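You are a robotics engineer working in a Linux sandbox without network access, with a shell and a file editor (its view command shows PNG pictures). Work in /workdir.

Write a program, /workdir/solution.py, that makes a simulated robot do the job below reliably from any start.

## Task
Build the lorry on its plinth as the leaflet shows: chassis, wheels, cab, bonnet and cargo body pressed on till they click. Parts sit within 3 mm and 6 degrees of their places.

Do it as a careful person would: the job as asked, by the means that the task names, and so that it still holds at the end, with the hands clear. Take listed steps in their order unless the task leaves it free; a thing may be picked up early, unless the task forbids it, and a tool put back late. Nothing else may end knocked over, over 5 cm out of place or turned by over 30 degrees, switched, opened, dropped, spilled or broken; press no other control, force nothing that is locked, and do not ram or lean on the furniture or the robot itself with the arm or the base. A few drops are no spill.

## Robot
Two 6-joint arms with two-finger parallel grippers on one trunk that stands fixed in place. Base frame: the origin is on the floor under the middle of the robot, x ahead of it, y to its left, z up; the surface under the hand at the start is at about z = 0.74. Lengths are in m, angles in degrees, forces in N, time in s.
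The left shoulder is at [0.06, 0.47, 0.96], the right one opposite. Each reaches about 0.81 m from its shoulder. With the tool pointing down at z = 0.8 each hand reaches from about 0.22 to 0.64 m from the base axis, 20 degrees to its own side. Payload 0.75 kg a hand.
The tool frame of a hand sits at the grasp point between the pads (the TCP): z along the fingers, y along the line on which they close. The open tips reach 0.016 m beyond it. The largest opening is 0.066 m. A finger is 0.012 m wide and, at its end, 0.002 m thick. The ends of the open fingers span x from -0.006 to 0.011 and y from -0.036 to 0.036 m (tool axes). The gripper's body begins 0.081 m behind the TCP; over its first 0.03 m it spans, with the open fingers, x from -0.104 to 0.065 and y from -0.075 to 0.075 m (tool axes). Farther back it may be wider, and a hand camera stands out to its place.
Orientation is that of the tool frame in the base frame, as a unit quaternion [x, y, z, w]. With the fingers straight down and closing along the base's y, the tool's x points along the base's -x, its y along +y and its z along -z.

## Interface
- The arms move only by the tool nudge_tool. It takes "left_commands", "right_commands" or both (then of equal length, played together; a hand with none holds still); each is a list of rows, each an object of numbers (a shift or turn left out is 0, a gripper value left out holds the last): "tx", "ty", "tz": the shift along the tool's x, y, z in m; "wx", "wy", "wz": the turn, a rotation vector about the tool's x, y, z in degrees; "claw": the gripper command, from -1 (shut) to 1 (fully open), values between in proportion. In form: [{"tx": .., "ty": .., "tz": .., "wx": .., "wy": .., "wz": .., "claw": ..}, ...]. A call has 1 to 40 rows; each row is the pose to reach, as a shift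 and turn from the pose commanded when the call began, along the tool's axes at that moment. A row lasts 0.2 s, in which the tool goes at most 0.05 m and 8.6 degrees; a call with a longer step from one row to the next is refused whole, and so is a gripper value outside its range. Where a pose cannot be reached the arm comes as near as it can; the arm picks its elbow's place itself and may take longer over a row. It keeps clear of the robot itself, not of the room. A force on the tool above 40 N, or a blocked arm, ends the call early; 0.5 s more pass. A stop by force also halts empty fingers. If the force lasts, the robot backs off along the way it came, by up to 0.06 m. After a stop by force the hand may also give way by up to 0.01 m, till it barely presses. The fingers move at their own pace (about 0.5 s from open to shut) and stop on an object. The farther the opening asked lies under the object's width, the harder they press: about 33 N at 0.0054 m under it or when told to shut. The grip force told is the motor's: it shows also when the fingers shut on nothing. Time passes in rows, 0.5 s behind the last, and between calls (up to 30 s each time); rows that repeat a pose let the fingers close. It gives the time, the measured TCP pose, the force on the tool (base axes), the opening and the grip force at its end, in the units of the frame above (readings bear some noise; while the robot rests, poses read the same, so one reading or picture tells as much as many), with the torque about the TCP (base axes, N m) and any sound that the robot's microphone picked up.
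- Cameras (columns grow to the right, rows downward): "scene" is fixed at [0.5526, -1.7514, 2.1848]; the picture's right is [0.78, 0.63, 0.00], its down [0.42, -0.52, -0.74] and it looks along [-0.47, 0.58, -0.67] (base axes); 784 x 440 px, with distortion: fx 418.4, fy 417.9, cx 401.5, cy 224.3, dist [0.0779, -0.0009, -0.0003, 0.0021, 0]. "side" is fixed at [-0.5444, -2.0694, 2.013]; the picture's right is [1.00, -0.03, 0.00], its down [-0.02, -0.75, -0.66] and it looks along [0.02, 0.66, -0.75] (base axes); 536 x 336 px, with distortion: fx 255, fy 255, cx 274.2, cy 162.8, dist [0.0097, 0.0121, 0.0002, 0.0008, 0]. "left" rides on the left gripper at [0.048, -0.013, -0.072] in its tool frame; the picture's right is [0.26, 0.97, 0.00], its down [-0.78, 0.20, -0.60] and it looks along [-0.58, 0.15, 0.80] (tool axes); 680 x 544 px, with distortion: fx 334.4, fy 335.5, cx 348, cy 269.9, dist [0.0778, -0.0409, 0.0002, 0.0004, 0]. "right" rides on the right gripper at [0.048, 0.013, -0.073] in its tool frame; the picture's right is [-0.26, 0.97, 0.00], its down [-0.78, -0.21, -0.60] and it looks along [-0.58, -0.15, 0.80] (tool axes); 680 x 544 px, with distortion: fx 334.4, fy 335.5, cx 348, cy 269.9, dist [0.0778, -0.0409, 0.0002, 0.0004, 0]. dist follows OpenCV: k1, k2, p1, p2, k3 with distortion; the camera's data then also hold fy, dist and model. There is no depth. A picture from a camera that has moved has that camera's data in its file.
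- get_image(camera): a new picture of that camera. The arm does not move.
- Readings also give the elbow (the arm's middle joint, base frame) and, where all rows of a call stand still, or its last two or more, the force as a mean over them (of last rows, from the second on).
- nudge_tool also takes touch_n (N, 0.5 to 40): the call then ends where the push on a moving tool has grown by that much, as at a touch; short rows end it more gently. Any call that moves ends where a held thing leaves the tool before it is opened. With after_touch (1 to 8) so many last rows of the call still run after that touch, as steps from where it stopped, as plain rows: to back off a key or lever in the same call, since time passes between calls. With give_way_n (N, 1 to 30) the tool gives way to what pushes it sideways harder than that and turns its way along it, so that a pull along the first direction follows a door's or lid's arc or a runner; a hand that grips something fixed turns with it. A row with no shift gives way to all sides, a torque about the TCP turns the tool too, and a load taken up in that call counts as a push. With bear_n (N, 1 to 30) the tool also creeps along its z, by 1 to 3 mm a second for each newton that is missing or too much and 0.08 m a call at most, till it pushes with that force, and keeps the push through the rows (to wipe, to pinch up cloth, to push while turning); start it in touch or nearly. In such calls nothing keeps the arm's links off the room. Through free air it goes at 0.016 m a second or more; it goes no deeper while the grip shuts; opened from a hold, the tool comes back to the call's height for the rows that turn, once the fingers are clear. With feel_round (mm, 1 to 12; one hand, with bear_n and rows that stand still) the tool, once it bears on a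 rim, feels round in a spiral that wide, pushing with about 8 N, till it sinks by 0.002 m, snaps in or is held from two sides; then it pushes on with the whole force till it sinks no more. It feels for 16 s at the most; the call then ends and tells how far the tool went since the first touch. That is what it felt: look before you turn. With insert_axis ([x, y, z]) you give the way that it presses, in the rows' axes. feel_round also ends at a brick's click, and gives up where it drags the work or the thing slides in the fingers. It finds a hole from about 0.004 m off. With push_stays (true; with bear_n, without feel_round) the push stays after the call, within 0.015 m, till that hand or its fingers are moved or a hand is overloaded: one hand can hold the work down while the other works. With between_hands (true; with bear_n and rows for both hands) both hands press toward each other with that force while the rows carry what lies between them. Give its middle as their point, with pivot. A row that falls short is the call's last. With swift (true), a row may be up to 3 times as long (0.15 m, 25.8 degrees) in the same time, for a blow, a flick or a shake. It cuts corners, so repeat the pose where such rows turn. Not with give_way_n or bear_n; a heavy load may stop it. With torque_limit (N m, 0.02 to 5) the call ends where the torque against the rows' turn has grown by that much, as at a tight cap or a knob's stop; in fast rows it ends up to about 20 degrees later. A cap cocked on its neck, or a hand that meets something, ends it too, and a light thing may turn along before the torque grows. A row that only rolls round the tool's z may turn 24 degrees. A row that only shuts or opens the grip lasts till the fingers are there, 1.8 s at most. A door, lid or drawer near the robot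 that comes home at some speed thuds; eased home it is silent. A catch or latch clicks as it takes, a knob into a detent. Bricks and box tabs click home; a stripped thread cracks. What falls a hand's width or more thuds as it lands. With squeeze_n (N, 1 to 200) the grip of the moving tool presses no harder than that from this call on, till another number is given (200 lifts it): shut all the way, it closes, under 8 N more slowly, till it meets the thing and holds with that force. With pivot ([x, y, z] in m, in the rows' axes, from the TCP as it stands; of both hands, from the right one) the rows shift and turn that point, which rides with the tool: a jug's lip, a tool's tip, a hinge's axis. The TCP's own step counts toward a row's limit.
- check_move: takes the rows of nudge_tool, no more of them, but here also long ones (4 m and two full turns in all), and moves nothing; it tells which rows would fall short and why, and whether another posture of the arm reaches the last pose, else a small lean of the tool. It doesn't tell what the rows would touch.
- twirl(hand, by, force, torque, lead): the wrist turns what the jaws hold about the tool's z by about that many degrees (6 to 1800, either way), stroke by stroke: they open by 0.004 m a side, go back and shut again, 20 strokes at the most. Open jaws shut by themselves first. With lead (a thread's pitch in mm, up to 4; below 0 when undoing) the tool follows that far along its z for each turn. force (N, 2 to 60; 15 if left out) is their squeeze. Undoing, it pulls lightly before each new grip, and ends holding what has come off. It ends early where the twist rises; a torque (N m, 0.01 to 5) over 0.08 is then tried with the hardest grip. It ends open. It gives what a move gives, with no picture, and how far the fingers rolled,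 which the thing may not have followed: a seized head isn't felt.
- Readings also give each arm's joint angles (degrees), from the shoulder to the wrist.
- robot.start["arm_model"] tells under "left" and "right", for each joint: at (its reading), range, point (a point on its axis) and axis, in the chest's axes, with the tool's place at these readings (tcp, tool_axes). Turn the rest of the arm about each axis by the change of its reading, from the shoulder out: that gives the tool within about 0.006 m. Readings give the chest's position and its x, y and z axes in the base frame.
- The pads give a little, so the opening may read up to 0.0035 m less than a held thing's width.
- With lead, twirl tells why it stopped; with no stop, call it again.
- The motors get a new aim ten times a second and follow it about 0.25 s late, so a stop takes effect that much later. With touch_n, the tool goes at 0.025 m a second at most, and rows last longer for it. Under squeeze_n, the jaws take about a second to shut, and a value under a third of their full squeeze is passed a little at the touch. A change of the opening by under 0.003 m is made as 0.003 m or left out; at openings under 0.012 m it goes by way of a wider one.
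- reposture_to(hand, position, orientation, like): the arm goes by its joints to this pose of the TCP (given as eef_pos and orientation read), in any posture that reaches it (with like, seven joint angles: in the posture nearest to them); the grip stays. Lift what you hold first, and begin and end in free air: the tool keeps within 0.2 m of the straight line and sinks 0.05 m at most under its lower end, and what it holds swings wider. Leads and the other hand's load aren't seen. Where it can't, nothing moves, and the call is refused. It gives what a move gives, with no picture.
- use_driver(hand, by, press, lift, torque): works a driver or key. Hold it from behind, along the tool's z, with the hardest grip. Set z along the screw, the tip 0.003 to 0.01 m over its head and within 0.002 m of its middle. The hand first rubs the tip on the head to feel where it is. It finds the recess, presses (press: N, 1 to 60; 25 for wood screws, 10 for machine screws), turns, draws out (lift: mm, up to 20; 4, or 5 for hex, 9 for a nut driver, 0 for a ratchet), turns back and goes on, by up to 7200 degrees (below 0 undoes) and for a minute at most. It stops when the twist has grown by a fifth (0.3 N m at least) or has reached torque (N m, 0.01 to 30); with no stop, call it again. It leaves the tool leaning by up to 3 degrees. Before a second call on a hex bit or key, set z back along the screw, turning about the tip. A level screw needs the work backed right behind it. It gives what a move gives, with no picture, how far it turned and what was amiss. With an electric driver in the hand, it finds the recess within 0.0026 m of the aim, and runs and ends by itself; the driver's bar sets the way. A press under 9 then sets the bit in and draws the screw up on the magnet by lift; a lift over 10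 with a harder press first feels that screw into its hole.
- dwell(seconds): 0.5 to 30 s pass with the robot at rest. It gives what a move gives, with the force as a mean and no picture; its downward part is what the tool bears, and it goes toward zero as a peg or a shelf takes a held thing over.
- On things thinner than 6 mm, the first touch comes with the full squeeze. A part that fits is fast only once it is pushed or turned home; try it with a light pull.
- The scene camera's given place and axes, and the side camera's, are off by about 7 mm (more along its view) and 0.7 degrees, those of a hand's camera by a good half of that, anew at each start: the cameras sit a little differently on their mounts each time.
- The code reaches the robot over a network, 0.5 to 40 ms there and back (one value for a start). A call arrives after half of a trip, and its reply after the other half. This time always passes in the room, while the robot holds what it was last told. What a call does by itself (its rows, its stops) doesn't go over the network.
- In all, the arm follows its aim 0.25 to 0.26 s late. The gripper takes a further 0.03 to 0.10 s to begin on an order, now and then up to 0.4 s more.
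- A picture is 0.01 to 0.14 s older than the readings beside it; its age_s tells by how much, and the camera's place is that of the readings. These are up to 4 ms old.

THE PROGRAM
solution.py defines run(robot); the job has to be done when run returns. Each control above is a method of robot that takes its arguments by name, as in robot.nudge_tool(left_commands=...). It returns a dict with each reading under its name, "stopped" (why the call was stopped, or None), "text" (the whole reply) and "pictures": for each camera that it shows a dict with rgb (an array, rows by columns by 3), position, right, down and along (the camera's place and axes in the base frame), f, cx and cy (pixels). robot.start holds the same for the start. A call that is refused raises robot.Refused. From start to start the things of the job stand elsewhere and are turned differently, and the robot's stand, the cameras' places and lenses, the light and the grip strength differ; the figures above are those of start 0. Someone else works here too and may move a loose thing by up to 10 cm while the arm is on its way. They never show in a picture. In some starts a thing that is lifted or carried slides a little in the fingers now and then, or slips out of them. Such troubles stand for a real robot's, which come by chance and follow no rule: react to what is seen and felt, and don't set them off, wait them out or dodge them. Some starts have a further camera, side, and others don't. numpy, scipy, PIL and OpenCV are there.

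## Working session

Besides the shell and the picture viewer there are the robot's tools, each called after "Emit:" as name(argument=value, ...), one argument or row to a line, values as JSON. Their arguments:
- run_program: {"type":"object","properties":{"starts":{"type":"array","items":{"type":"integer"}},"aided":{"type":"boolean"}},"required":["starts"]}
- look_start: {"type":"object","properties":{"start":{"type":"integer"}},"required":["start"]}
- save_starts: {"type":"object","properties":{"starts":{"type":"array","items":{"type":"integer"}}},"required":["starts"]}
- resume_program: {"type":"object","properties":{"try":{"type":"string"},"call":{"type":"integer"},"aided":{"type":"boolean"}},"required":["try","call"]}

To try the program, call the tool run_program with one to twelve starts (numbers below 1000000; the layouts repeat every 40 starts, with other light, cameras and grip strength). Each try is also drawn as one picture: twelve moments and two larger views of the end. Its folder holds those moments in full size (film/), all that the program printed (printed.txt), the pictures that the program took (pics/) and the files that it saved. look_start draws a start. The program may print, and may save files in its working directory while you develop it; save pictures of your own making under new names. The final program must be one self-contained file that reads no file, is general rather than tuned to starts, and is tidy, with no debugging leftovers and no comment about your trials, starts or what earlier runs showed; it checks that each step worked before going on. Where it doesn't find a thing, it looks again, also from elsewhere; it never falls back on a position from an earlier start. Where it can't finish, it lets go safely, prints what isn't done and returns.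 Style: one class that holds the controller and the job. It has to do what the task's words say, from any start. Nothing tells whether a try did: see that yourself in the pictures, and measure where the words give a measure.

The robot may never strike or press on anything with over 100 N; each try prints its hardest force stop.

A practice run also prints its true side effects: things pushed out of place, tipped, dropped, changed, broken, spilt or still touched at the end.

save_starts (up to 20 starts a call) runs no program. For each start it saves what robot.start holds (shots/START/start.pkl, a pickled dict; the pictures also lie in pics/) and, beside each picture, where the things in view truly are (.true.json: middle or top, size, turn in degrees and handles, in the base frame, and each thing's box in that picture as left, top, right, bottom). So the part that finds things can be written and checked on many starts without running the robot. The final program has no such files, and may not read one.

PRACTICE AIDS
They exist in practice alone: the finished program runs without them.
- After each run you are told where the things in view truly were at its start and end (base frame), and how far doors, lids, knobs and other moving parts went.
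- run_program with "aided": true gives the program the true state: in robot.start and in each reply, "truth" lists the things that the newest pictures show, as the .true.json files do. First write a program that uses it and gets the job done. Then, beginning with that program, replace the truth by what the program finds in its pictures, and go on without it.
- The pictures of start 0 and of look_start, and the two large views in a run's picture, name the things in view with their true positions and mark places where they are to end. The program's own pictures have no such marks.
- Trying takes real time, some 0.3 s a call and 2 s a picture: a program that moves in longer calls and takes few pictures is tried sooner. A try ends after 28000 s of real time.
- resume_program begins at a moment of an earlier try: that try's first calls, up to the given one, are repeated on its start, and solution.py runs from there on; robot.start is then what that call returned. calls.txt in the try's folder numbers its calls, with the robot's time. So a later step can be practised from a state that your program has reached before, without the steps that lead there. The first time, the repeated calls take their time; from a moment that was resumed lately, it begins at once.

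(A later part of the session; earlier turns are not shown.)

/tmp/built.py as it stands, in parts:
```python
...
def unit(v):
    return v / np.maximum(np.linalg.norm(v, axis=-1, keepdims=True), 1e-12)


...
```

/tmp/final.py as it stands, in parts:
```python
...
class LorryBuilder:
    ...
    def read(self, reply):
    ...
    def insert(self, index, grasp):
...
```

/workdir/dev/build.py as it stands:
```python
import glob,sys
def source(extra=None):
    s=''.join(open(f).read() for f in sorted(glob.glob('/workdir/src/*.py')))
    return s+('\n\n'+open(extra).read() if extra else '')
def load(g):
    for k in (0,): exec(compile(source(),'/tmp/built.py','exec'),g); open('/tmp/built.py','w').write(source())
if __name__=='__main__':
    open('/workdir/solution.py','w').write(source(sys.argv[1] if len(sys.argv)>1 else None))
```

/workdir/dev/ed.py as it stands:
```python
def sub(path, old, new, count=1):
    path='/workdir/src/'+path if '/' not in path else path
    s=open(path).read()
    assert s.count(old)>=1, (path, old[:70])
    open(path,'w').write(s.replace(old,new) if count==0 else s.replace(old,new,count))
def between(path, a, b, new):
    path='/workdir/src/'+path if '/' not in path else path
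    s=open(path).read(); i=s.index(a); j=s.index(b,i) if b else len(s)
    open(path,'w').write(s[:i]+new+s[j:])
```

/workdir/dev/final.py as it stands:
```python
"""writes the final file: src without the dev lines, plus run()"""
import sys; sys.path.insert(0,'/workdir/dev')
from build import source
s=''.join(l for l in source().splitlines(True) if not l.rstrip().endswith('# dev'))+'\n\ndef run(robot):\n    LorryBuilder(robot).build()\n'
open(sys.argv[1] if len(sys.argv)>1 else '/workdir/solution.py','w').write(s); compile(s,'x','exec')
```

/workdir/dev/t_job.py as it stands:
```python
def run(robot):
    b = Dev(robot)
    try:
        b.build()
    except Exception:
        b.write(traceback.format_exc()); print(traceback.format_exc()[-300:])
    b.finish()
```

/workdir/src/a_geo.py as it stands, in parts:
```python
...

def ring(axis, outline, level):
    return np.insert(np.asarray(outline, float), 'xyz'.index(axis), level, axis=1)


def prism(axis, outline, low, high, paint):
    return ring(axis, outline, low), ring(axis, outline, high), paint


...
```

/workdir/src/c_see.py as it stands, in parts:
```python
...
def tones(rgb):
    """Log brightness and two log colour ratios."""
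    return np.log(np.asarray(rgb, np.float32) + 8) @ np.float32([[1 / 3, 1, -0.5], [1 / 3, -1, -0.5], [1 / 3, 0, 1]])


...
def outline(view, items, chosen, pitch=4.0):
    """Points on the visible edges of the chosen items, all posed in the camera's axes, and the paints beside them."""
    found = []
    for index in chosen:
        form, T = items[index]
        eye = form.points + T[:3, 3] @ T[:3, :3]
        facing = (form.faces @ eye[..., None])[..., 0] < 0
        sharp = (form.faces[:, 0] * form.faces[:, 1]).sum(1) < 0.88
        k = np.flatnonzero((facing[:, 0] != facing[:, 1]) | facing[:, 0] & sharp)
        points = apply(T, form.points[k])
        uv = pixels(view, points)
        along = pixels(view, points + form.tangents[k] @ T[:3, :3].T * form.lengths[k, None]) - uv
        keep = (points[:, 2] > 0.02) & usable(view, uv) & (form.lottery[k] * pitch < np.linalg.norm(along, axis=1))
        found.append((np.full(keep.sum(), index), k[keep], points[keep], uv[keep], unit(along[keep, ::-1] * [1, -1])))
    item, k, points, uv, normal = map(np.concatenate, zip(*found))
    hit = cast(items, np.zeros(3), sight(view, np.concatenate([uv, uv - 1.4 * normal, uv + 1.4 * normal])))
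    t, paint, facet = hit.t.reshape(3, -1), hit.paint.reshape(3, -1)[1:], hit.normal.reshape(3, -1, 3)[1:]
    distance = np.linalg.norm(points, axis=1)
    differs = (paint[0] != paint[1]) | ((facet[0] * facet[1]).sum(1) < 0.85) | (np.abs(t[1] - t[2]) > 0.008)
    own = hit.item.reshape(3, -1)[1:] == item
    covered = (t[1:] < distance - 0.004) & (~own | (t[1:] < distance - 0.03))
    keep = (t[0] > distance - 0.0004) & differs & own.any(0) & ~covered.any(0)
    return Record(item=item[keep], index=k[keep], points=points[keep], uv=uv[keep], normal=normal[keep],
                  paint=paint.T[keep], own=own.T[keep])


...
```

```bash
cd /workdir; sed -n 351,700p src/i_job.py
```

```text
        offset = np.r_[np.multiply(shift, level > pegs + 0.0041), level]
        return self.place(index) @ pose(offset) @ twin @ inverse(arm.held.T)

    def height(self, index):
        return apply(inverse(self.place(index)), self.where(self.parts[index])[:3, 3])[2]

    def hover(self, index, arm, twin):
        """Brings the held part over its place, wherever the plinth now is; returns the arms that watch it."""
        for _ in range(2):
            tool = self.aim(index, arm, twin, STEPS[index][3] / 1000 + 0.015)
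            hovers = self.joints(arm, pose(np.outer([0, 0.01, 0.025, 0.045, 0.06], Z)) @ tool)
            gaps = self.room(arm, hovers, arm.width, self.obstacles([arm.held]), 0.006, arm.held)
            self.travel(arm, hovers[np.argmax(gaps - (joint_room(hovers) < -2))])
            self.inspect([arm])
            eyes = self.watch(arm, self.carrier(index), self.aim(index, arm, twin, 0))
            self.inspect(eyes, 0.5)
            if self.plinth.score > 0.35:
                return eyes
            self.find_slab(self.plinth)
        self.fail('the plinth is not where it was')

    def line_up(self, index, eyes, twin, level):
        """Brings the held part to just above a level over its place."""
        arm, within = eyes[0], 0.001 if level == STEPS[index][3] / 1000 else 0.002
        self.check_grip(arm, [self.aim(index, arm, twin, level * share) for share in (0, 0.5, 1)])
        free = self.settle(arm, self.aim(index, arm, twin, level + 0.004), within)
        self.observe(eyes, FINE_FIT, [arm.held] if arm.held.score > 0.3 else [])
        self.note('before', gap(self.place(index) @ twin, self.where(arm.held)))  # dev
        if not free or arm.held.score < 0.17:
            self.fail('the ' + arm.held.kind + ' has caught on something')
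        self.settle(arm, self.aim(index, arm, twin, level + 0.004), within + 0.0005)

    def lower(self, index, eyes, twin):
        """Takes the held part down any passage and then onto its pegs or into its slot, or till it clicks."""
        arm, body, snaps = eyes[0], self.parts[index], self.snaps
        depth, slack = STEPS[index][3] / 1000, 0.002 * (index in CLICKS)
        end, pegs, *shift = np.array(PASSAGES.get(index, (0, STEPS[index][3]))) / 1000
        stages = [(depth, end, (0.004,) * 3), (pegs, slack, (0.0025, 0.0035, max(pegs - slack - 0.003, 0.0035)))]
        for top, level, tolerances in stages[not end:]:
            for go, tolerance in enumerate(tolerances):
                if go or top == depth or any(shift):
                    self.line_up(index, eyes, twin, top)
                up = self.place(index)[:3, 2]
                self.creep(arm, self.aim(index, arm, twin, level), body.T[:3, 3], -up, top - level)
                self.inspect(eyes, 0.5)
                self.note('crept', gap(self.place(index) @ twin, self.where(body)))  # dev
                body.clicked = index in CLICKS and self.snaps > snaps
                if body.clicked:
                    return
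                if self.height(index) < level + tolerance:
                    break
                back = pose(up * (top + 0.006 - self.height(index)))
                self.follow(arm, self.line(arm, back @ self.tool(arm)), 0.2, learn=False)
                self.inspect(eyes)
            else:
                self.fail('the ' + body.kind + ' does not go down')
        if slack and self.misfit(index)[2] > 4:
            self.follow(arm, self.line(arm, self.aim(index, arm, twin, self.height(index))), 0.2, learn=False)

    def press_points(self, index):
        """Where a fingertip can press a part home now, each with a cost that changes from one press to the next."""
        points = apply(self.where(self.parts[index]), np.array(CLICKS[index]) / 1000)
        points = points[clearance(self.items(), pose(points), np.zeros((1, 3)), 0.0, 0.01) < 0.003]
        return list(zip(points, np.roll(2 * np.arange(len(points)), self.parts[index].presses)))

    def press_home(self, index, eyes=()):
        """Presses a part on till it clicks: in the grip of the first of some hands, or else with a fingertip."""
        body, up, helper = self.parts[index], self.place(index)[:3, 2], None
        if eyes:
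            arm, point = eyes[0], body.T[:3, 3]
        else:
            points, body.presses = self.press_points(index), body.presses + 1
            self.make_way(None)
            arm, point = self.poise([arm for arm in self.arms if arm.side * up[1] > -0.5], points, up), TIP
        if index in ROAD_WHEELS:
            helper, eyes = self.poise([self.other(arm)], self.bracing(index), Z), eyes[:1]
            self.push(helper, unit(0.25 * up - Z), TIP, BRACE_FORCES)
        snaps = self.snaps
        self.push(arm, -up, point, CLICK_FORCES[:-1 if helper else -2] if eyes else CLICK_FORCES)
        body.clicked |= self.snaps > snaps
        if eyes:
            self.relax(arm, -up * 4)
            self.inspect(eyes)
            self.let_go(eyes, self.carrier(index))
        else:
            self.withdraw(arm, up)
            self.shake(body, 1, 1)
            self.shake(self.plinth, *SLIDE / 5)
            self.observe([arm], WIDE_FIT, [self.plinth])
        body.clicked |= self.snaps > snaps
        if helper:
            self.withdraw(helper, Z)
            self.park(helper)

    def press_again(self):
        """Presses clicked parts on again while one was heard to spring off, those nearest the fingers then first.

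        A cab that is too full for a fingertip waits till it can be pressed by its roof."""
        def distance(index):
            points = apply(inverse(self.plinth.T) @ self.where(self.parts[index]), self.parts[index].form.points)
            return cKDTree(points).query(self.sprung)[0].min()

        def all_home():
            return self.snaps - self.pops >= len(clicked)

        clicked = [index for index in CLICKS if self.parts[index].clicked]
        suspects = [] if all_home() else sorted(clicked, key=distance)
        suspects = [index for index in suspects if self.parts[index].kind != 'wheel' or distance(index) < 0.035]
        if suspects[:1] == [CAB] and not self.parts[ROOF].fitted:
            self.make_way(None)
            if not self.best_poke(self.arms, self.press_points(CAB), Z):
                return
        for index in suspects * 2:
            if not all_home():  # dev
                self.note(f'again {index}')  # dev
            self.persist(lambda: self.press_home(index), all_home, 1)
        self.undone += [] if all_home() else ['pressing home a part that sprang off']
        self.pops = self.snaps - len(clicked)

    def insert(self, index, grasp):
        arm, body = grasp.arm, self.parts[index]
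        eyes = self.hover(index, arm, grasp.end)
        self.lower(index, eyes, grasp.end)
        central = np.linalg.norm(apply(inverse(body.T), PINCH_POINT)[:2]) < 0.012
        if central and index in CLICKS and not body.clicked and (
                index not in ROAD_WHEELS or self.best_poke([self.other(arm)], self.bracing(index), Z)):
            self.press_home(index, eyes)
        else:
            self.let_go(eyes, self.carrier(index))

    def seated(self, index, slack=0.0):
        aside, height, angle = self.misfit(index)
        return self.parts[index].score > 0.25 and aside < 0.0022 and abs(height) < 0.002 + slack and angle < 4.5

    def confirm(self, index):
        """Checks a part that was let go at its place, from more sides if it looks wrong, and gets its click."""
        body, slack = self.parts[index], 0.004 * (index in CLICKS)
        for attempt in range(3):
            self.press_again()
            if not body.clicked and not self.seated(index, slack):
                if self.plinth.score < GOOD_FIT:
                    self.find_slab(self.plinth)
                self.doubt(body, 3, 5)
                self.look_round(self.middle(body), 0.2)
            if attempt == 2 or not slack or body.clicked or not self.seated(index, slack):
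                break
            body.refused = body.presses > 1
            self.press_home(index)
        self.note(f'result {np.round(np.array(self.misfit(index)) * [1e3, 1e3, 1], 1)} score {body.score:.2f} click {body.clicked}')  # dev
        if not body.clicked and not self.seated(index, -slack / 4):
            body.found = body.sure = body.score > 0.35
            body.refused = body.found
            self.fail('the ' + body.kind + ' is not seated')
        body.T, body.fitted = inverse(self.where(body.parent)) @ self.place(index), True
        self.doubt(body, 0.4, (0.6, 0.6, 1))

    def station(self, index):
        """Where to tow the plinth before a step, so that it is in reach but well on the table; None if it may stay."""
        def stretch(T):
            return np.linalg.norm(apply(T, X * 0.085)[:2] - [0.06, 0.47])

        here, home, (limit, overhang) = self.plinth.T, self.plinth.home, TOWS.get(index, (0, 0))
        if index not in TOWS or stretch(here) < limit and here[0, 3] > NEAREST_STATION - 0.01:
            return None
        x = max(self.table[1][0, 3] - overhang, NEAREST_STATION)
        stations = [pose((x, home[1, 3] + aside, TABLE), turn(Z, yaw))
                    for aside in np.arange(-3, 9) * 0.005 for yaw in (-4, 0, 4)
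                    if np.hypot(max(x - home[0, 3], 0), abs(aside) - SIDEWAYS * max(home[0, 3] - x, 0)) < 0.028]
        stations.sort(key=lambda T: max(stretch(T), limit - 0.015) + abs(T[1, 3] - home[1, 3]) / 10 + abs(T[1, 0]) / 20)
        ways = [(len(parts), k) for k, T in enumerate(stations) if (parts := self.blockers(self.plinth, T)) is not None]
        station = stations[min(ways)[1]] if ways else here
        return station if np.linalg.norm(apply(station, X * 0.085) - apply(here, X * 0.085)) > 0.008 else None

    def draw_mat(self, parts):
        """Draws the right mat nearer if one of these parts lies on it out of reach; tells whether it did."""
        mat = self.mats[1]

        def reach(body, shift):
            grasps = body.form.grasps
            tools = pose(shift) @ body.T @ grasps.twins @ grasps.tools[:, None]
            return min((self.awkwardness(arm, tools, Z * LIFT).min(1) + grasps.costs).min() for arm in self.arms)

        parts = [body for body in self.riders(mat)[1:] if body in parts]
        for shift in np.outer([0, 0.04, 0.06, 0.08], -X):
            parts = [body for body in parts if reach(body, shift) > AWKWARD - 1]
            if not parts:
                break
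        goal = pose(shift) @ mat.T
        if shift.any() and goal[0, 3] > mat.home[0, 3] - 0.1 and self.blockers(mat, goal) is not None:
            self.shove(mat, goal)
            return True
        return False

    def dislodge(self, body):
        """Pushes a part that no hand can grasp to where it lies more freely."""
        T, middle, options = self.where(body), self.middle(body), []
        points, others = apply(T, body.form.points[body.form.lottery < 0.25]), self.obstacles([body])
        middle[2] = min(middle[2], points[:, 2].min() + 0.008)
        for way in about(Z, np.arange(0, 360, 30)) @ X:
            point = middle + way * (cast([(body.form, T)], middle - way * 0.2, way[None]).t[0] - 0.2)
            gaps = clearance(others, pose(np.outer(np.arange(7), way) / 100 + Z * 0.004), points, 0.0, 0.002)
            for count in (3, 6):
                shift = pose(way * count / 100)
                goal = apply(shift, middle)
                clear = gaps[:count + 1].min() > gaps[0] - 0.002 and goal[0] > self.table[1][0, 3] - 0.17
                if clear and np.isfinite(point).all():
                    ratings = self.both_ratings(body, shift @ T, Z * LIFT, PICK_PLAY)
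                    remoteness = 10 + 20 * np.hypot(goal[0] - 0.35, abs(goal[1]) - 0.3)
                    options.append((min(remoteness, *[rating.costs.min() for rating in ratings]), point, way, shift))
        for _, point, way, shift in sorted(options, key=lambda option: option[0]):
            for arm in self.arms[::1 if point[1] > 0 else -1]:
                cost, tool = self.fingertip_pose(arm, point, -way, [body], shift)
                if np.isfinite(cost):
                    self.make_way(arm)
                    self.touch(arm, tool, -way)
                    body.T, body.found, body.sure = shift @ body.T, False, False
                    self.follow(arm, self.line(arm, shift @ self.tool(arm)), 0.2, learn=False)
                    return self.withdraw(arm, -way)
        self.fail('no way to grasp the ' + body.kind)

    def fit(self, index):
        """One go at a step: it ends with the part fitted, or lying better for the next go."""
        body = self.parts[index]
        if not self.plinth.sure or self.plinth.score < 0.2:
            self.find_slab(self.plinth)
        for mat in self.mats:
            if mat.seen > 200 and mat.score < 0.2:
                self.find_slab(mat, self.riders(mat))
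        for part in self.loose():
            if part.score < 0.12:
                part.found = part.sure = False
                self.locate(part)
        if not body.sure:
            self.locate(body)
        if self.seated(index, 0.004 * (index in CLICKS)) and not body.refused:
            self.attach(body, self.carrier(index))
            return self.confirm(index)
        goal = self.place(index)
        out = goal[:3, 2] * (STEPS[index][3] / 1000 + 0.015)
        aside, height, _ = self.misfit(index)
        lift = out if aside < 0.008 and abs(height) < np.linalg.norm(out) else Z * LIFT
        starts = self.both_ratings(body, self.where(body), lift, PICK_PLAY)
        ends = self.both_ratings(body, goal, out, DROP_PLAY)
        grasp = self.plan(body, starts, ends)
        self.note(f'plan {grasp.arm.name} {grasp.cost:.1f} regrasp {grasp.stop is not None} hands {bool(grasp.onward) + bool(grasp.onward and grasp.onward.onward)}', gap(np.eye(4), grasp.tool))  # dev
        if not np.isfinite(grasp.cost):
            body.sure = False
            if all(np.isinf(rating.costs).all() for rating in ends):
                self.fail('the place of the ' + body.kind + ' is out of reach')
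            return self.draw_mat([body]) or self.dislodge(body)
        self.take(body, grasp, lift)
        while grasp.onward:
            grasp = grasp.onward
            self.hand_over(body, grasp)
        if grasp.stop is not None:
            return self.set_down(grasp.arm, grasp.stop @ grasp.end)
        self.insert(index, grasp)
        self.confirm(index)

    def disengage(self, arm):
        """Frees a hand whose part is on its pegs or axle: lets go if that is down, or else draws it straight off."""
        index = self.parts.index(arm.held)
        aside, height, angle = self.misfit(index)
        if aside < 0.003 and abs(height) < 0.003 and angle < 5:
            self.let_go([arm], self.carrier(index))
        elif aside < 0.008 and -0.003 < height < 0.016:
            out = pose(self.place(index)[:3, 2] * (0.019 - height))
            self.follow(arm, self.line(arm, out @ self.tool(arm)), 0.2, learn=False)

    def recover(self):
        """After a setback: frees the hands, puts down what they hold and takes them out of the way."""
        for arm in self.arms:
            if arm.held and not self.holding(arm):
                arm.held.found = arm.held.sure = False
                self.attach(arm.held, None)
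            if np.abs(arm.q - PARK).max() > 4:
                with suppress(RuntimeError):
                    self.relax(arm)
                    if arm.held:
                        self.disengage(arm)
                    self.back_off(arm)
        for arm in sorted(self.arms, key=lambda arm: bool(arm.held)):
            self.park(arm)
            if arm.held:
                self.set_aside(arm)
                self.park(arm)

    def attempt(self, action):
        """Tells whether an action went without a setback."""
        try:
            action()
        except (RuntimeError, ValueError, self.robot.Refused) as setback:
            self.setback(setback)  # dev
            print('Setback:', setback)
            return False
        return True

    def persist(self, action, done, goes):
        """Repeats an action, recovering from its setbacks, until it is done or the goes are used up."""
        for _ in range(goes):
            if done() or not (self.attempt(action) or any(self.attempt(self.recover) for _ in range(3))):
                break
        return done()

    @staticmethod
    def at_home(slab, within=0.03):
        return np.linalg.norm(gap(slab.home, slab.T)[:3]) < within

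    def assemble(self):
        """Goes through the leaflet's steps for as long as they work."""
        self.persist(lambda: self.draw_mat(self.parts), lambda: self.mats[1].slid, 2)
        for index, body in enumerate(self.parts):
            if self.skips(index):  # dev
                continue  # dev
            self.tag = f'{index} {body.kind}'  # dev
            self.persist(lambda: self.tow(self.station(index)), lambda: self.station(index) is None, 2)
            if not self.persist(lambda: self.fit(index), lambda: body.fitted, 8):
                break
        self.tag = 'end'  # dev

    def build(self):
        """The whole job; prints what is left undone."""
        if not self.persist(self.survey, lambda: self.plinth and self.plinth.home is not None, 2):
            return print('Not done: the plinth and the parts were not found.')
        self.assemble()
        self.undone += [f'step {index + 1} ({body.kind})' for index, body in enumerate(self.parts) if not body.fitted]
        mat = self.mats[1]
        for slab, action in ((self.plinth, self.push_back), (mat, lambda: self.shove(mat, mat.home))):
            if slab.slid:
                self.persist(action, lambda: self.at_home(slab) or gap(slab.T, slab.home)[0] < 0.012, 3)
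                self.undone += [] if self.at_home(slab, 0.048) else ['putting back the ' + slab.kind]
        self.press_again()
        self.persist(self.recover, lambda: False, 1)
        print('Not done: ' + ', '.join(self.undone) if self.undone else 'The lorry is built.')
```

```bash
cd /workdir; python3 dev/final.py; wc -l solution.py; awk 'length>120' solution.py; grep -n -i -E "dev|truth|note\(|trace|tag|skips|open\(|pickle|start [0-9]|trial" solution.py | grep -v develop; python3 - <<'EOF'
import ast,re,collections
s=open('/workdir/solution.py').read(); t=ast.parse(s)
words=collections.Counter(re.findall(r'[A-Za-z_]\w*',s))
names=set()
for n in ast.walk(t):
    if isinstance(n,(ast.FunctionDef,ast.ClassDef)): names.add(n.name)
for n in t.body:
    if isinstance(n,ast.Assign):
        for m in ast.walk(n):
            if isinstance(m,ast.Name) and isinstance(m.ctx,ast.Store): names.add(m.id)
    if isinstance(n,(ast.Import,ast.ImportFrom)):
        for a in n.names: names.add(a.asname or a.name)
print('used once:',[n for n in names if words[n]<2])
# unused locals
for f in ast.walk(t):
    if isinstance(f,ast.FunctionDef):
        st={m.id for m in ast.walk(f) if isinstance(m,ast.Name) and isinstance(m.ctx,ast.Store)}|{a.arg for a in f.args.args}
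        ld={m.id for m in ast.walk(f) if isinstance(m,ast.Name) and isinstance(m.ctx,ast.Load)}
        u=st-ld-{'_','self'}
        if u: print(f.name,u)
attrs_st={m.attr for m in ast.walk(t) if isinstance(m,ast.Attribute) and isinstance(m.ctx,ast.Store)}
attrs_ld={m.attr for m in ast.walk(t) if isinstance(m,ast.Attribute) and isinstance(m.ctx,ast.Load)}
kw={k.arg for m in ast.walk(t) if isinstance(m,ast.Call) and getattr(m.func,'id','')=='Record' for k in m.keywords}
print('attrs never read',(attrs_st|kw)-attrs_ld)
EOF
tail -12 solution.py; df -h /workdir | tail -1; du -sh runs
```

```text
2475 solution.py
2185:        stages = [(depth, end, (0.004,) * 3), (pegs, slack, (0.0025, 0.0035, max(pegs - slack - 0.003, 0.0035)))]
2186:        for top, level, tolerances in stages[not end:]:
used once: ['__init__']
attrs never read {'rgb', 'own'}
        mat = self.mats[1]
        for slab, action in ((self.plinth, self.push_back), (mat, lambda: self.shove(mat, mat.home))):
            if slab.slid:
                self.persist(action, lambda: self.at_home(slab) or gap(slab.T, slab.home)[0] < 0.012, 3)
                self.undone += [] if self.at_home(slab, 0.048) else ['putting back the ' + slab.kind]
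        self.press_again()
        self.persist(self.recover, lambda: False, 1)
        print('Not done: ' + ', '.join(self.undone) if self.undone else 'The lorry is built.')


def run(robot):
    LorryBuilder(robot).build()
/dev/vda        252G   14G   68G  17% /
12G	runs
```

```bash
cd /workdir; grep -n "\.own\b\|\.rgb\b" dev/harness.py dev/t_job.py dev/ov.py dev/replay.py | head; grep -n "rgb=rgb" -A3 src/c_see.py; grep -n "own=own" -B1 src/c_see.py
```

```text
dev/harness.py:75:            items, owners = s.scene(view); im = np.ascontiguousarray((255 * np.clip(view.rgb / 255, 0, 1) ** 0.75).astype(np.uint8)[..., ::-1])
dev/replay.py:18:    im=cv2.resize(np.clip(view.rgb,0,255).astype(np.uint8),None,fx=scale,fy=scale,interpolation=cv2.INTER_CUBIC)
dev/replay.py:31:    k=size/(2*h); M=np.array([[k,0,-k*(c[0]-h)],[0,k,-k*(c[1]-h)]]); im=cv2.warpAffine(view.rgb,M,(size,size),flags=cv2.INTER_CUBIC)
19:    return Record(rgb=rgb, tones=tones(rgb), focal=K.diagonal()[:2], centre=K[:2, 2], size=size, usable=inside,
20-                  dx=cv2.Sobel(opponent, -1, 1, 0, scale=1 / 8), dy=cv2.Sobel(opponent, -1, 0, 1, scale=1 / 8),
21-                  cast=np.zeros(3, np.float32))
22-
70-    return Record(item=item[keep], index=k[keep], points=points[keep], uv=uv[keep], normal=normal[keep],
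71:                  paint=paint.T[keep], own=own.T[keep])
```

```bash
cd /workdir; cat > /tmp/e6.py <<'EOF'
from ed import *
sub('c_see.py',"""    return Record(rgb=rgb, tones=tones(rgb), focal=K.diagonal()[:2], centre=K[:2, 2], size=size, usable=inside,
""","""    return Record(tones=tones(rgb), focal=K.diagonal()[:2], centre=K[:2, 2], size=size, usable=inside,
                  rgb=rgb,  # dev
""")
sub('c_see.py',"""    return Record(item=item[keep], index=k[keep], points=points[keep], uv=uv[keep], normal=normal[keep],
                  paint=paint.T[keep], own=own.T[keep])""","""    return Record(item=item[keep], points=points[keep], uv=uv[keep], normal=normal[keep], paint=paint.T[keep])""")
sub('c_see.py',"""        found.append((np.full(keep.sum(), index), k[keep], points[keep], uv[keep], unit(along[keep, ::-1] * [1, -1])))
    item, k, points, uv, normal = map(np.concatenate, zip(*found))""","""        found.append((np.full(keep.sum(), index), points[keep], uv[keep], unit(along[keep, ::-1] * [1, -1])))
    item, points, uv, normal = map(np.concatenate, zip(*found))""")
EOF
grep -n "\.index\b" src/*.py dev/harness.py dev/replay.py
```

```text
src/a_geo.py:67:    return np.insert(np.asarray(outline, float), 'xyz'.index(axis), level, axis=1)
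src/a_geo.py:86:    flip = 1 - 2 * np.eye(3)['xyz'.index(axis)]
src/a_geo.py:109:    return Record(planes=np.array(planes), corners=corners, paints=np.array([PAINTS.index(s[2]) for s in solids]),
src/e_state.py:183:            view.cast[1:] = (fingers - TONES[PAINTS.index('finger')])[1:]
src/e_state.py:235:        known = np.isin(paint, [PAINTS.index(name) for name in ('mat', 'slate', 'olive', 'tan')]) & usable(view, uv)
src/f_find.py:13:        chroma = np.linalg.norm((seen - view.cast - TONES[PAINTS.index(paint)])[:, 1:], axis=1)
src/i_job.py:612:        index = self.parts.index(arm.held)
dev/harness.py:54:        return dict(bodies=[(b.kind, b.T.copy(), b.found, None if b.parent is None else getattr(b.parent, 'name', None) or [x is b.parent for x in s.bodies].index(True)) for b in s.bodies],
```

```bash
cd /workdir; cat >> /tmp/e6.py <<'EOF'
sub('a_geo.py',"""def ring(axis, outline, level):
    return np.insert(np.asarray(outline, float), 'xyz'.index(axis), level, axis=1)""","""def ring(axis, contour, level):
    return np.insert(np.asarray(contour, float), 'xyz'.index(axis), level, axis=1)""")
sub('a_geo.py',"""def prism(axis, outline, low, high, paint):
    return ring(axis, outline, low), ring(axis, outline, high), paint""","""def prism(axis, contour, low, high, paint):
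    return ring(axis, contour, low), ring(axis, contour, high), paint""")
EOF
dev/py /tmp/e6.py; rm -rf dev/bak/src_036; cp -r src dev/bak/src_036; python3 dev/final.py; awk 'length>120' solution.py; md5sum solution.py; cp solution.py dev/bak/final_036.py; cat dev/rerun.py; cat dev/fake.py | head -40; cat /tmp/last.py
```

```text
442d5d925d83a7279025f597c72e8cb7  solution.py
"""exact offline replay of a dev run: dev/py rerun.py folder hookfile  (hookfile defines hook(b), run before build)"""
import sys,os,glob,pickle
folder='/workdir/runs/'+sys.argv[1]
exec(compile(open(folder+'/solution.py').read(),folder+'/solution.py','exec'))
calls=pickle.load(open(folder+'/calls.pkl','rb'))
files=sorted((p for p in glob.glob(folder+'/pics/*.png') if '/000_' not in p),key=lambda p:int(os.path.basename(p).split('_')[0]))
vf=open(folder+'/views.pkl','rb')
class Replay:
    Refused=KeyError
    def __init__(s): s.k=s.p=0; s.dev=0
    def get_image(s,camera):
        name,pic,snap,tag=pickle.load(vf); assert name==camera
        pic['rgb']=cv2.imread(files[s.p])[...,::-1].copy(); s.p+=1
        return {'pictures':{camera:pic},'text':''}
    def __getattr__(s,name):
        def call(**k):
            if s.k>=len(calls): raise SystemExit
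            n,nm,kk,r=calls[s.k]; s.k+=1
            assert nm==name,(n,nm,name)
            for h in('left_commands','right_commands'):
                if h in kk:
                    d=max(abs(kk[h][-1][a]-k[h][-1][a]) for a in('tx','ty','tz'))
                    if d>max(s.dev*2,2e-4): s.dev=d; print('DEVIATES',n,d,flush=True)
            return r
        return call
import json
r=Replay(); st=dict(calls[0][3]); 
s0=int(sys.argv[1].split('start')[1])%40
st=pickle.load(open(f'/workdir/shots/{s0}/start.pkl','rb')) if not os.path.exists(folder+'/start.pkl') else pickle.load(open(folder+'/start.pkl','rb'))
r.start=st
os.makedirs('/tmp/re_'+sys.argv[1],exist_ok=True); os.chdir('/tmp/re_'+sys.argv[1])
cv2.imwrite=lambda *a:None
b=Dev(r); exec(open(sys.argv[2]).read())
try: b.build()
except (SystemExit,SystemError): pass
"""kinematic stand-in for the robot: checks rows, no pictures"""
import pickle,numpy as np
class Fake:
    def __init__(s,g,start):
        s.g=g; s.start=pickle.load(open(f'/workdir/shots/{start%40}/start.pkl','rb')); s.r={k:v for k,v in s.start.items() if k!='pictures'}; s.t=0; s.calls=0
        s.cmd={h:g['pose'](s.r[h+'_eef_pos'],g['Rotation'].from_quat(s.r[h+'_orientation']).as_matrix()) for h in('left','right')}
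    def put(s,h,T):
        g=s.g; s.cmd[h]=T; side=1 if h=='left' else -1; q=g['joints_for'](side,T)
        if np.abs(g['gap'](g['forward'](side,q).tool,T)).max()>1e-3 or q[4]<2: print('  FAKE: unreachable',h,q.round())
        q=q-np.array([0,-.78,0,0,0,0])+np.array([0,.575,.2,.2,.2,0])*g['gravity_load'](side,q); T=g['forward'](side,q).tool
        s.r[h+'_joint angles']=np.insert(q+g['JOINT_ZERO'],2,0); s.r[h+'_eef_pos']=list(T[:3,3]); s.r[h+'_orientation']=list(g['Rotation'].from_matrix(T[:3,:3]).as_quat())
    def dwell(s,seconds): return s.reply()
    def reply(s): s.calls+=1; return dict(s.r,stopped=None,text='',time=s.t)
    def reposture_to(s,hand,position,orientation,like=None):
        s.put(hand,s.g['pose'](position,s.g['Rotation'].from_quat(orientation).as_matrix())); s.t+=3; return s.reply()
    def nudge_tool(s,left_commands=None,right_commands=None,**o):
        g=s.g
        for h,rows in (('left',left_commands),('right',right_commands)):
            if not rows: continue
            assert len(rows)<=40; T0=P=s.cmd[h]
            for r in rows:
                T=T0@g['step'](np.r_[[r[k] for k in('tx','ty','tz')],np.radians([r[k] for k in('wx','wy','wz')])]); v=g['gap'](P,T); P=T
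                assert np.linalg.norm(v[:3])<=0.05 and np.degrees(np.linalg.norm(v[3:]))<=8.6,v
                s.put(h,T); s.r[h+'_gripper_width']=max((r['claw']+1)*0.033,getattr(s,'held',{}).get(h,0))
            n=len(rows)
        s.t+=n*.2+.5; return s.reply()
import cv2,glob,os,sys,numpy as np
ims=[]
for d in sys.argv[1:]:
    files=sorted((p for p in glob.glob(f'/workdir/runs/{d}/pics/*.png') if '/000_' not in p),key=lambda p:int(os.path.basename(p).split('_')[0]))
    k=-1
    im=cv2.imread(files[k]); im=(255*(im/255.)**0.75).astype(np.uint8); cv2.putText(im,d,(5,30),0,0.9,(0,255,0),2); ims.append(cv2.resize(im,(476,381),interpolation=cv2.INTER_AREA))
ims+=[ims[0]*0]*(-len(ims)%4)
cv2.imwrite('/tmp/last.png',np.vstack([np.hstack(ims[k:k+4]) for k in range(0,len(ims),4)]))
```

Emit:
run_program(
  starts=[71,72,73,74,75,77,78,79],
)

```text
start 71: the program ran to its end; ended at 2326 s after 1808 calls; force stops 1, the hardest at 40 N; side effects: none; picture: runs/036_start71/film.png
truly, at the start (base frame, m): slate plinth middle [0.408, 0.083, 0.768], turned -91.0 degrees; lorry engine middle [0.288, 0.367, 0.765], turned -90.0 degrees; lorry radiator middle [0.468, 0.494, 0.77], turned 2.0 degrees; lorry seat middle [0.438, 0.581, 0.753], turned -71.0 degrees; lorry seat middle [0.458, 0.445, 0.77], turned -90.0 degrees; steering column middle [0.312, 0.562, 0.749], turned -34.0 degrees; lorry windscreen middle [0.55, -0.203, 0.767], turned -90.0 degrees; cab roof middle [0.528, -0.081, 0.756], turned -90.0 degrees; lorry fuel tank middle [0.532, 0.493, 0.763], turned -90.0 degrees; oil drum middle [0.427, -0.031, 0.769], turned 169.0 degrees; oil drum middle [0.496, -0.303, 0.769], turned -46.0 degrees; tailgate middle [0.508, -0.203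, 0.761], turned -90.0 degrees; lorry chassis middle [0.428, 0.262, 0.764], turned 92.0 degrees; lorry cab middle [0.528, 0.385, 0.787], turned -90.0 degrees; lorry bonnet middle [0.377, 0.401, 0.773], turned -90.0 degrees; cargo body middle [0.322, -0.083, 0.772], turned -90.0 degrees
truly, at the end (base frame, m): slate plinth middle [0.379, 0.083, 0.768], turned -90.0 degrees; lorry engine middle [0.283, 0.084, 0.815], turned -90.0 degrees; lorry radiator middle [0.247, 0.084, 0.82], turned -90.0 degrees; lorry seat middle [0.36, 0.062, 0.829], turned -89.0 degrees; lorry windscreen middle [0.323, 0.083, 0.851], turned -90.0 degrees; cab roof middle [0.348, 0.084, 0.878], turned -90.0 degrees; oil drum middle [0.429, 0.105, 0.835], turned 167.0 degrees; oil drum middle [0.429, 0.061, 0.835], turned -39.0 degrees; tailgate middle [0.518, 0.083, 0.827], turned -90.0 degrees; lorry chassis middle [0.377, 0.083, 0.79], turned -90.0 degrees; lorry cab middle [0.348, 0.083, 0.838], turned -90.0 degrees; lorry bonnet middle [0.282, 0.084, 0.817], turned -90.0 degrees; cargo body middle [0.464, 0.083, 0.822], turned -90.0 degrees; lorry wheel middle [0.279, 0.125, 0.781], turned 1.0 degrees; lorry wheel middle [0.464, 0.124, 0.781], turned 180.0 degrees; lorry wheel middle [0.279, 0.042, 0.781], turned 1.0 degrees
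Setback: stopped in row 1 (left hand): the force on the tool passed its limit at 40 N (the readings are from after the stop); the commanded pose is now the measured one
The lorry is built.

start 72: the program ran to its end; ended at 2463 s after 1823 calls; force stops 0; side effects: none; picture: runs/036_start72/film.png
truly, at the start (base frame, m): slate plinth middle [0.477, 0.065, 0.768], turned -89.0 degrees; lorry engine middle [0.329, 0.355, 0.765], turned 115.0 degrees; lorry radiator middle [0.542, 0.445, 0.77], turned -101.0 degrees; lorry seat middle [0.489, 0.509, 0.765], turned 120.0 degrees; lorry seat middle [0.515, 0.36, 0.77], turned 38.0 degrees; steering column middle [0.517, 0.306, 0.767], turned -54.0 degrees; lorry windscreen middle [0.579, -0.253, 0.767], turned -87.0 degrees; cab roof middle [0.551, -0.132, 0.756], turned -87.0 degrees; lorry fuel tank middle [0.582, 0.443, 0.763], turned -90.0 degrees; oil drum middle [0.463, -0.116, 0.769], turned -87.0 degrees; oil drum middle [0.484, -0.379, 0.769], turned 15.0 degrees; tailgate middle [0.537, -0.255, 0.761], turned -87.0 degrees; lorry chassis middle [0.458, 0.217, 0.764], turned -90.0 degrees; lorry cab middle [0.578, 0.335, 0.787], turned -90.0 degrees; lorry bonnet middle [0.427, 0.351, 0.773], turned -90.0 degrees; cargo body middle [0.352, -0.13, 0.772], turned -26.0 degrees
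truly, at the end (base frame, m): slate plinth middle [0.481, 0.078, 0.768], turned -90.0 degrees; lorry engine middle [0.385, 0.077, 0.815], turned -89.0 degrees; lorry radiator middle [0.349, 0.077, 0.82], turned -89.0 degrees; lorry seat middle [0.462, 0.099, 0.829], turned -89.0 degrees; lorry windscreen middle [0.425, 0.078, 0.851], turned -89.0 degrees; cab roof middle [0.45, 0.078, 0.878], turned -89.0 degrees; lorry fuel tank middle [0.492, 0.078, 0.813], turned 91.0 degrees; oil drum middle [0.531, 0.101, 0.835], turned -169.0 degrees; oil drum middle [0.531, 0.057, 0.835], turned 21.0 degrees; tailgate middle [0.62, 0.08, 0.827], turned -89.0 degrees; lorry chassis middle [0.479, 0.078, 0.79], turned -89.0 degrees; lorry cab middle [0.45, 0.078, 0.838], turned -89.0 degrees; lorry bonnet middle [0.384, 0.077, 0.817], turned -89.0 degrees; cargo body middle [0.566, 0.079, 0.822], turned -89.0 degrees; lorry wheel middle [0.381, 0.118, 0.781], turned 1.0 degrees; lorry wheel middle [0.566, 0.12, 0.781], turned -179.0 degrees
Setback: stopped in row 5 (left hand): the held thing left the tool; the commanded pose is now the measured one
The lorry is built.

start 73: the program ran to its end; ended at 2458 s after 1867 calls; force stops 0; side effects: none; picture: runs/036_start73/film.png
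truly, at the start (base frame, m): slate plinth middle [0.47, 0.043, 0.768], turned -88.0 degrees; lorry engine middle [0.338, 0.317, 0.765], turned -90.0 degrees; lorry radiator middle [0.454, 0.524, 0.746], turned -42.0 degrees; lorry seat middle [0.508, 0.457, 0.77], turned -90.0 degrees; lorry seat middle [0.509, 0.408, 0.77], turned 176.0 degrees; steering column middle [0.49, 0.303, 0.767], turned -157.0 degrees; lorry windscreen middle [0.579, -0.278, 0.767], turned -95.0 degrees; cab roof middle [0.563, -0.138, 0.756], turned -83.0 degrees; lorry fuel tank middle [0.582, 0.443, 0.763], turned -90.0 degrees; oil drum middle [0.472, -0.104, 0.769], turned 151.0 degrees; oil drum middle [0.499, -0.401, 0.769], turned 92.0 degrees; tailgate middle [0.538, -0.275, 0.761], turned -95.0 degrees; lorry chassis middle [0.458, 0.217, 0.764], turned -90.0 degrees; lorry cab middle [0.578, 0.335, 0.787], turned -90.0 degrees; lorry bonnet middle [0.427, 0.351, 0.773], turned -90.0 degrees; cargo body middle [0.325, -0.121, 0.772], turned -11.0 degrees
truly, at the end (base frame, m): slate plinth middle [0.468, 0.076, 0.768], turned -88.0 degrees; lorry radiator middle [0.336, 0.071, 0.82], turned -88.0 degrees; lorry seat middle [0.448, 0.096, 0.829], turned -88.0 degrees; steering column middle [0.425, 0.053, 0.827], turned -48.0 degrees; lorry windscreen middle [0.411, 0.074, 0.851], turned -88.0 degrees; cab roof middle [0.437, 0.075, 0.878], turned -88.0 degrees; lorry fuel tank middle [0.479, 0.076, 0.813], turned 92.0 degrees; oil drum middle [0.517, 0.099, 0.835], turned 169.0 degrees; oil drum middle [0.518, 0.055, 0.835], turned 95.0 degrees; tailgate middle [0.607, 0.081, 0.827], turned -88.0 degrees; lorry chassis middle [0.466, 0.076, 0.79], turned -88.0 degrees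; lorry cab middle [0.437, 0.075, 0.838], turned -88.0 degrees; lorry bonnet middle [0.371, 0.072, 0.817], turned -88.0 degrees; cargo body middle [0.553, 0.079, 0.822], turned -88.0 degrees; lorry wheel middle [0.367, 0.113, 0.781], turned 2.0 degrees; lorry wheel middle [0.552, 0.12, 0.781], turned -178.0 degrees
Setback: stopped in row 7 (left hand): the held thing left the tool; the commanded pose is now the measured one
The lorry is built.

start 74: the program ran to its end; ended at 2578 s after 1881 calls; force stops 0; side effects: none; picture: runs/036_start74/film.png
truly, at the start (base frame, m): slate plinth middle [0.47, 0.05, 0.768], turned -91.0 degrees; lorry engine middle [0.319, 0.316, 0.765], turned -57.0 degrees; lorry radiator middle [0.32, 0.371, 0.77], turned -135.0 degrees; lorry seat middle [0.366, 0.508, 0.765], turned 96.0 degrees; lorry seat middle [0.509, 0.479, 0.77], turned 76.0 degrees; steering column middle [0.515, 0.291, 0.767], turned -127.0 degrees; lorry windscreen middle [0.586, -0.248, 0.767], turned -88.0 degrees; cab roof middle [0.56, -0.105, 0.756], turned 45.0 degrees; lorry fuel tank middle [0.582, 0.443, 0.763], turned -90.0 degrees; oil drum middle [0.472, -0.109, 0.769], turned -88.0 degrees; oil drum middle [0.412, -0.445, 0.754], turned -5.0 degrees; tailgate middle [0.544, -0.249, 0.761], turned -88.0 degrees; lorry chassis middle [0.458, 0.217, 0.764], turned -90.0 degrees; lorry cab middle [0.578, 0.335, 0.787], turned -90.0 degrees; lorry bonnet middle [0.415, 0.34, 0.773], turned 99.0 degrees; cargo body middle [0.326, -0.136, 0.772], turned -166.0 degrees
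truly, at the end (base frame, m): slate plinth middle [0.468, 0.08, 0.768], turned -91.0 degrees; lorry engine middle [0.372, 0.083, 0.815], turned -91.0 degrees; lorry radiator middle [0.336, 0.083, 0.82], turned 89.0 degrees; lorry seat middle [0.449, 0.101, 0.829], turned -91.0 degrees; lorry windscreen middle [0.411, 0.081, 0.851], turned -91.0 degrees; cab roof middle [0.437, 0.08, 0.878], turned -91.0 degrees; lorry fuel tank middle [0.479, 0.079, 0.813], turned 89.0 degrees; oil drum middle [0.518, 0.101, 0.835], turned -175.0 degrees; oil drum middle [0.517, 0.057, 0.835], turned 142.0 degrees; tailgate middle [0.607, 0.076, 0.827], turned -92.0 degrees; lorry chassis middle [0.466, 0.08, 0.79], turned -91.0 degrees; lorry cab middle [0.437, 0.081, 0.838], turned -91.0 degrees; lorry bonnet middle [0.371, 0.082, 0.817], turned -91.0 degrees; cargo body middle [0.553, 0.078, 0.822], turned -92.0 degrees; lorry wheel middle [0.369, 0.124, 0.781], turned -1.0 degrees; lorry wheel middle [0.554, 0.119, 0.781], turned 179.0 degrees
Setback: the chassis is not where it was
The lorry is built.

start 75: the program ran to its end; ended at 2284 s after 1731 calls; force stops 0; side effects: none; picture: runs/036_start75/film.png
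truly, at the start (base frame, m): slate plinth middle [0.476, 0.028, 0.768], turned -91.0 degrees; lorry engine middle [0.323, 0.324, 0.765], turned 15.0 degrees; lorry radiator middle [0.342, 0.408, 0.77], turned -46.0 degrees; lorry seat middle [0.507, 0.393, 0.77], turned -146.0 degrees; lorry seat middle [0.541, 0.531, 0.753], turned -131.0 degrees; steering column middle [0.435, 0.513, 0.749], turned -27.0 degrees; lorry windscreen middle [0.582, -0.261, 0.767], turned -91.0 degrees; cab roof middle [0.562, -0.139, 0.756], turned -91.0 degrees; lorry fuel tank middle [0.582, 0.443, 0.763], turned -90.0 degrees; oil drum middle [0.496, -0.104, 0.769], turned 33.0 degrees; oil drum middle [0.478, -0.278, 0.769], turned -115.0 degrees; tailgate middle [0.54, -0.26, 0.761], turned -91.0 degrees; lorry chassis middle [0.458, 0.217, 0.764], turned -90.0 degrees; lorry cab middle [0.578, 0.335, 0.787], turned -90.0 degrees; lorry bonnet middle [0.415, 0.346, 0.773], turned 88.0 degrees; cargo body middle [0.319, -0.131, 0.772], turned 177.0 degrees
truly, at the end (base frame, m): slate plinth middle [0.469, 0.076, 0.768], turned -91.0 degrees; lorry radiator middle [0.337, 0.078, 0.82], turned -91.0 degrees; lorry seat middle [0.45, 0.055, 0.829], turned -91.0 degrees; lorry seat middle [0.451, 0.097, 0.829], turned -91.0 degrees; lorry windscreen middle [0.413, 0.077, 0.851], turned -91.0 degrees; cab roof middle [0.438, 0.076, 0.878], turned -91.0 degrees; lorry fuel tank middle [0.48, 0.076, 0.813], turned 89.0 degrees; oil drum middle [0.519, 0.097, 0.835], turned -50.0 degrees; oil drum middle [0.519, 0.053, 0.835], turned 40.0 degrees; tailgate middle [0.608, 0.074, 0.827], turned -91.0 degrees; lorry chassis middle [0.467, 0.076, 0.79], turned -91.0 degrees; lorry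 cab middle [0.438, 0.076, 0.838], turned -91.0 degrees; lorry bonnet middle [0.373, 0.077, 0.817], turned -91.0 degrees; cargo body middle [0.554, 0.075, 0.822], turned -91.0 degrees; lorry wheel middle [0.37, 0.119, 0.781], turned -1.0 degrees; lorry wheel middle [0.555, 0.116, 0.781], turned 179.0 degrees
The lorry is built.

start 77: the program ran to its end; ended at 1626 s after 812 calls; force stops 0; side effects: lorry wheel on the floor; picture: runs/036_start77/film.png
truly, at the start (base frame, m): slate plinth middle [0.47, 0.102, 0.768], turned -94.0 degrees; lorry engine middle [0.328, 0.358, 0.765], turned 174.0 degrees; lorry radiator middle [0.322, 0.571, 0.746], turned -163.0 degrees; lorry seat middle [0.53, 0.493, 0.77], turned -25.0 degrees; lorry seat middle [0.508, 0.445, 0.77], turned -90.0 degrees; steering column middle [0.521, 0.359, 0.767], turned 180.0 degrees; lorry windscreen middle [0.6, -0.203, 0.767], turned -90.0 degrees; cab roof middle [0.578, -0.081, 0.756], turned -90.0 degrees; lorry fuel tank middle [0.582, 0.493, 0.763], turned -90.0 degrees; oil drum middle [0.473, -0.083, 0.769], turned 2.0 degrees; oil drum middle [0.518, -0.234, 0.769], turned 3.0 degrees; tailgate middle [0.558, -0.203, 0.761], turned -90.0 degrees; lorry chassis middle [0.458, 0.267, 0.764], turned -90.0 degrees; lorry cab middle [0.578, 0.385, 0.787], turned -90.0 degrees; lorry bonnet middle [0.427, 0.401, 0.773], turned -90.0 degrees; cargo body middle [0.372, -0.083, 0.772], turned -90.0 degrees
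truly, at the end (base frame, m): slate plinth middle [0.474, 0.105, 0.768], turned -93.0 degrees; lorry engine middle [0.328, 0.358, 0.765], turned 174.0 degrees; lorry radiator middle [0.322, 0.571, 0.746], turned -163.0 degrees; lorry seat middle [0.53, 0.493, 0.77], turned -25.0 degrees; lorry seat middle [0.508, 0.445, 0.77], turned -90.0 degrees; steering column middle [0.521, 0.359, 0.767], turned 180.0 degrees; lorry windscreen middle [0.6, -0.203, 0.767], turned -90.0 degrees; cab roof middle [0.578, -0.081, 0.756], turned -90.0 degrees; lorry fuel tank middle [0.582, 0.493, 0.763], turned -90.0 degrees; oil drum middle [0.473, -0.083, 0.769], turned 2.0 degrees; oil drum middle [0.518, -0.234, 0.769], turned 2.0 degrees; tailgate middle [0.558, -0.203, 0.761], turned -90.0 degrees; lorry chassis middle [0.472, 0.106, 0.79], turned -93.0 degrees; lorry cab middle [0.578, 0.385, 0.787], turned -90.0 degrees; lorry bonnet middle [0.427, 0.401, 0.773], turned -90.0 degrees; cargo body middle [0.372, -0.083, 0.772], turned -90.0 degrees
Setback: the wheel has slipped out
Setback: the wheel is nowhere to be seen
Setback: the wheel is nowhere to be seen
Setback: cannot reshape array of size 0 into shape (0,newaxis,2)
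Setback: cannot reshape array of size 0 into shape (0,newaxis,2)
Setback: cannot reshape array of size 0 into shape (0,newaxis,2)
Setback: the wheel is nowhere to be seen
Setback: the wheel is nowhere to be seen
Not done: step 5 (wheel), step 6 (radiator), step 7 (engine), step 8 (cab), step 9 (bonnet), step 10 (steering), step 11 (seat), step 12 (seat), step 13 (windscreen), step 14 (roof), step 15 (tank), step 16 (cargo), step 17 (drum), step 18 (drum), step 19 (wheel), step 20 (tailgate)

start 78: the program ran to its end; ended at 2710 s after 2075 calls; force stops 0; side effects: none; picture: runs/036_start78/film.png
truly, at the start (base frame, m): slate plinth middle [0.455, 0.05, 0.768], turned -90.0 degrees; lorry engine middle [0.338, 0.317, 0.765], turned -90.0 degrees; lorry radiator middle [0.489, 0.298, 0.77], turned 86.0 degrees; lorry seat middle [0.352, 0.379, 0.77], turned -43.0 degrees; lorry seat middle [0.571, 0.523, 0.752], turned -14.0 degrees; steering column middle [0.52, 0.395, 0.767], turned -44.0 degrees; lorry windscreen middle [0.6, -0.253, 0.767], turned -90.0 degrees; cab roof middle [0.568, -0.108, 0.756], turned 100.0 degrees; lorry fuel tank middle [0.592, 0.426, 0.763], turned 69.0 degrees; oil drum middle [0.48, -0.152, 0.769], turned 31.0 degrees; oil drum middle [0.457, -0.251, 0.769], turned -53.0 degrees; tailgate middle [0.558, -0.253, 0.761], turned -90.0 degrees; lorry chassis middle [0.458, 0.217, 0.764], turned -90.0 degrees; lorry cab middle [0.578, 0.335, 0.787], turned -90.0 degrees; lorry bonnet middle [0.427, 0.351, 0.773], turned -90.0 degrees; cargo body middle [0.372, -0.133, 0.772], turned -90.0 degrees
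truly, at the end (base frame, m): slate plinth middle [0.455, 0.077, 0.768], turned -89.0 degrees; lorry engine middle [0.359, 0.076, 0.815], turned -89.0 degrees; lorry radiator middle [0.323, 0.075, 0.82], turned 90.0 degrees; lorry seat middle [0.436, 0.098, 0.829], turned -89.0 degrees; lorry windscreen middle [0.398, 0.077, 0.851], turned -89.0 degrees; cab roof middle [0.424, 0.077, 0.878], turned -89.0 degrees; lorry fuel tank middle [0.466, 0.078, 0.813], turned -89.0 degrees; oil drum middle [0.505, 0.056, 0.835], turned 142.0 degrees; oil drum middle [0.505, 0.1, 0.835], turned 88.0 degrees; tailgate middle [0.594, 0.08, 0.827], turned -89.0 degrees; lorry chassis middle [0.453, 0.077, 0.79], turned -89.0 degrees; lorry cab middle [0.424, 0.077, 0.838], turned -89.0 degrees; lorry bonnet middle [0.358, 0.075, 0.817], turned -89.0 degrees; cargo body middle [0.54, 0.079, 0.822], turned -89.0 degrees; lorry wheel middle [0.355, 0.116, 0.781], turned 2.0 degrees; lorry wheel middle [0.539, 0.12, 0.781], turned -179.0 degrees
Setback: the seat has caught on something
Setback: the seat has caught on something
The lorry is built.

start 79: the program ran to its end; ended at 2753 s after 2135 calls; force stops 0; side effects: none; picture: runs/036_start79/film.png
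truly, at the start (base frame, m): slate plinth middle [0.511, 0.048, 0.768], turned -85.0 degrees; lorry engine middle [0.384, 0.35, 0.765], turned 43.0 degrees; lorry radiator middle [0.553, 0.487, 0.77], turned -129.0 degrees; lorry seat middle [0.564, 0.414, 0.77], turned 25.0 degrees; lorry seat middle [0.468, 0.517, 0.752], turned 4.0 degrees; steering column middle [0.553, 0.347, 0.767], turned 159.0 degrees; lorry windscreen middle [0.635, -0.251, 0.767], turned -92.0 degrees; cab roof middle [0.616, -0.128, 0.756], turned -92.0 degrees; lorry fuel tank middle [0.656, 0.42, 0.763], turned 22.0 degrees; oil drum middle [0.552, -0.115, 0.769], turned -111.0 degrees; oil drum middle [0.612, -0.331, 0.769], turned -37.0 degrees; tailgate middle [0.593, -0.25, 0.761], turned -92.0 degrees; lorry chassis middle [0.531, 0.218, 0.764], turned 92.0 degrees; lorry cab middle [0.628, 0.335, 0.787], turned -90.0 degrees; lorry bonnet middle [0.477, 0.351, 0.773], turned -90.0 degrees; cargo body middle [0.41, -0.125, 0.772], turned -92.0 degrees
truly, at the end (base frame, m): slate plinth middle [0.503, 0.081, 0.768], turned -88.0 degrees; lorry engine middle [0.406, 0.079, 0.815], turned -88.0 degrees; lorry radiator middle [0.371, 0.078, 0.82], turned 91.0 degrees; lorry seat middle [0.484, 0.06, 0.829], turned -88.0 degrees; lorry windscreen middle [0.446, 0.08, 0.851], turned -89.0 degrees; cab roof middle [0.471, 0.08, 0.878], turned -89.0 degrees; lorry fuel tank middle [0.513, 0.082, 0.813], turned 92.0 degrees; oil drum middle [0.552, 0.104, 0.835], turned -4.0 degrees; oil drum middle [0.553, 0.061, 0.835], turned 114.0 degrees; tailgate middle [0.641, 0.085, 0.827], turned -88.0 degrees; lorry chassis middle [0.501, 0.081, 0.79], turned -88.0 degrees; lorry cab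 middle [0.472, 0.08, 0.838], turned -89.0 degrees; lorry bonnet middle [0.406, 0.078, 0.817], turned -88.0 degrees; cargo body middle [0.588, 0.083, 0.822], turned -88.0 degrees; lorry wheel middle [0.401, 0.119, 0.781], turned 2.0 degrees; lorry wheel middle [0.586, 0.124, 0.781], turned -178.0 degrees
Setback: stopped in row 5 (left hand): the held thing left the tool; the commanded pose is now the measured one
The lorry is built.
```

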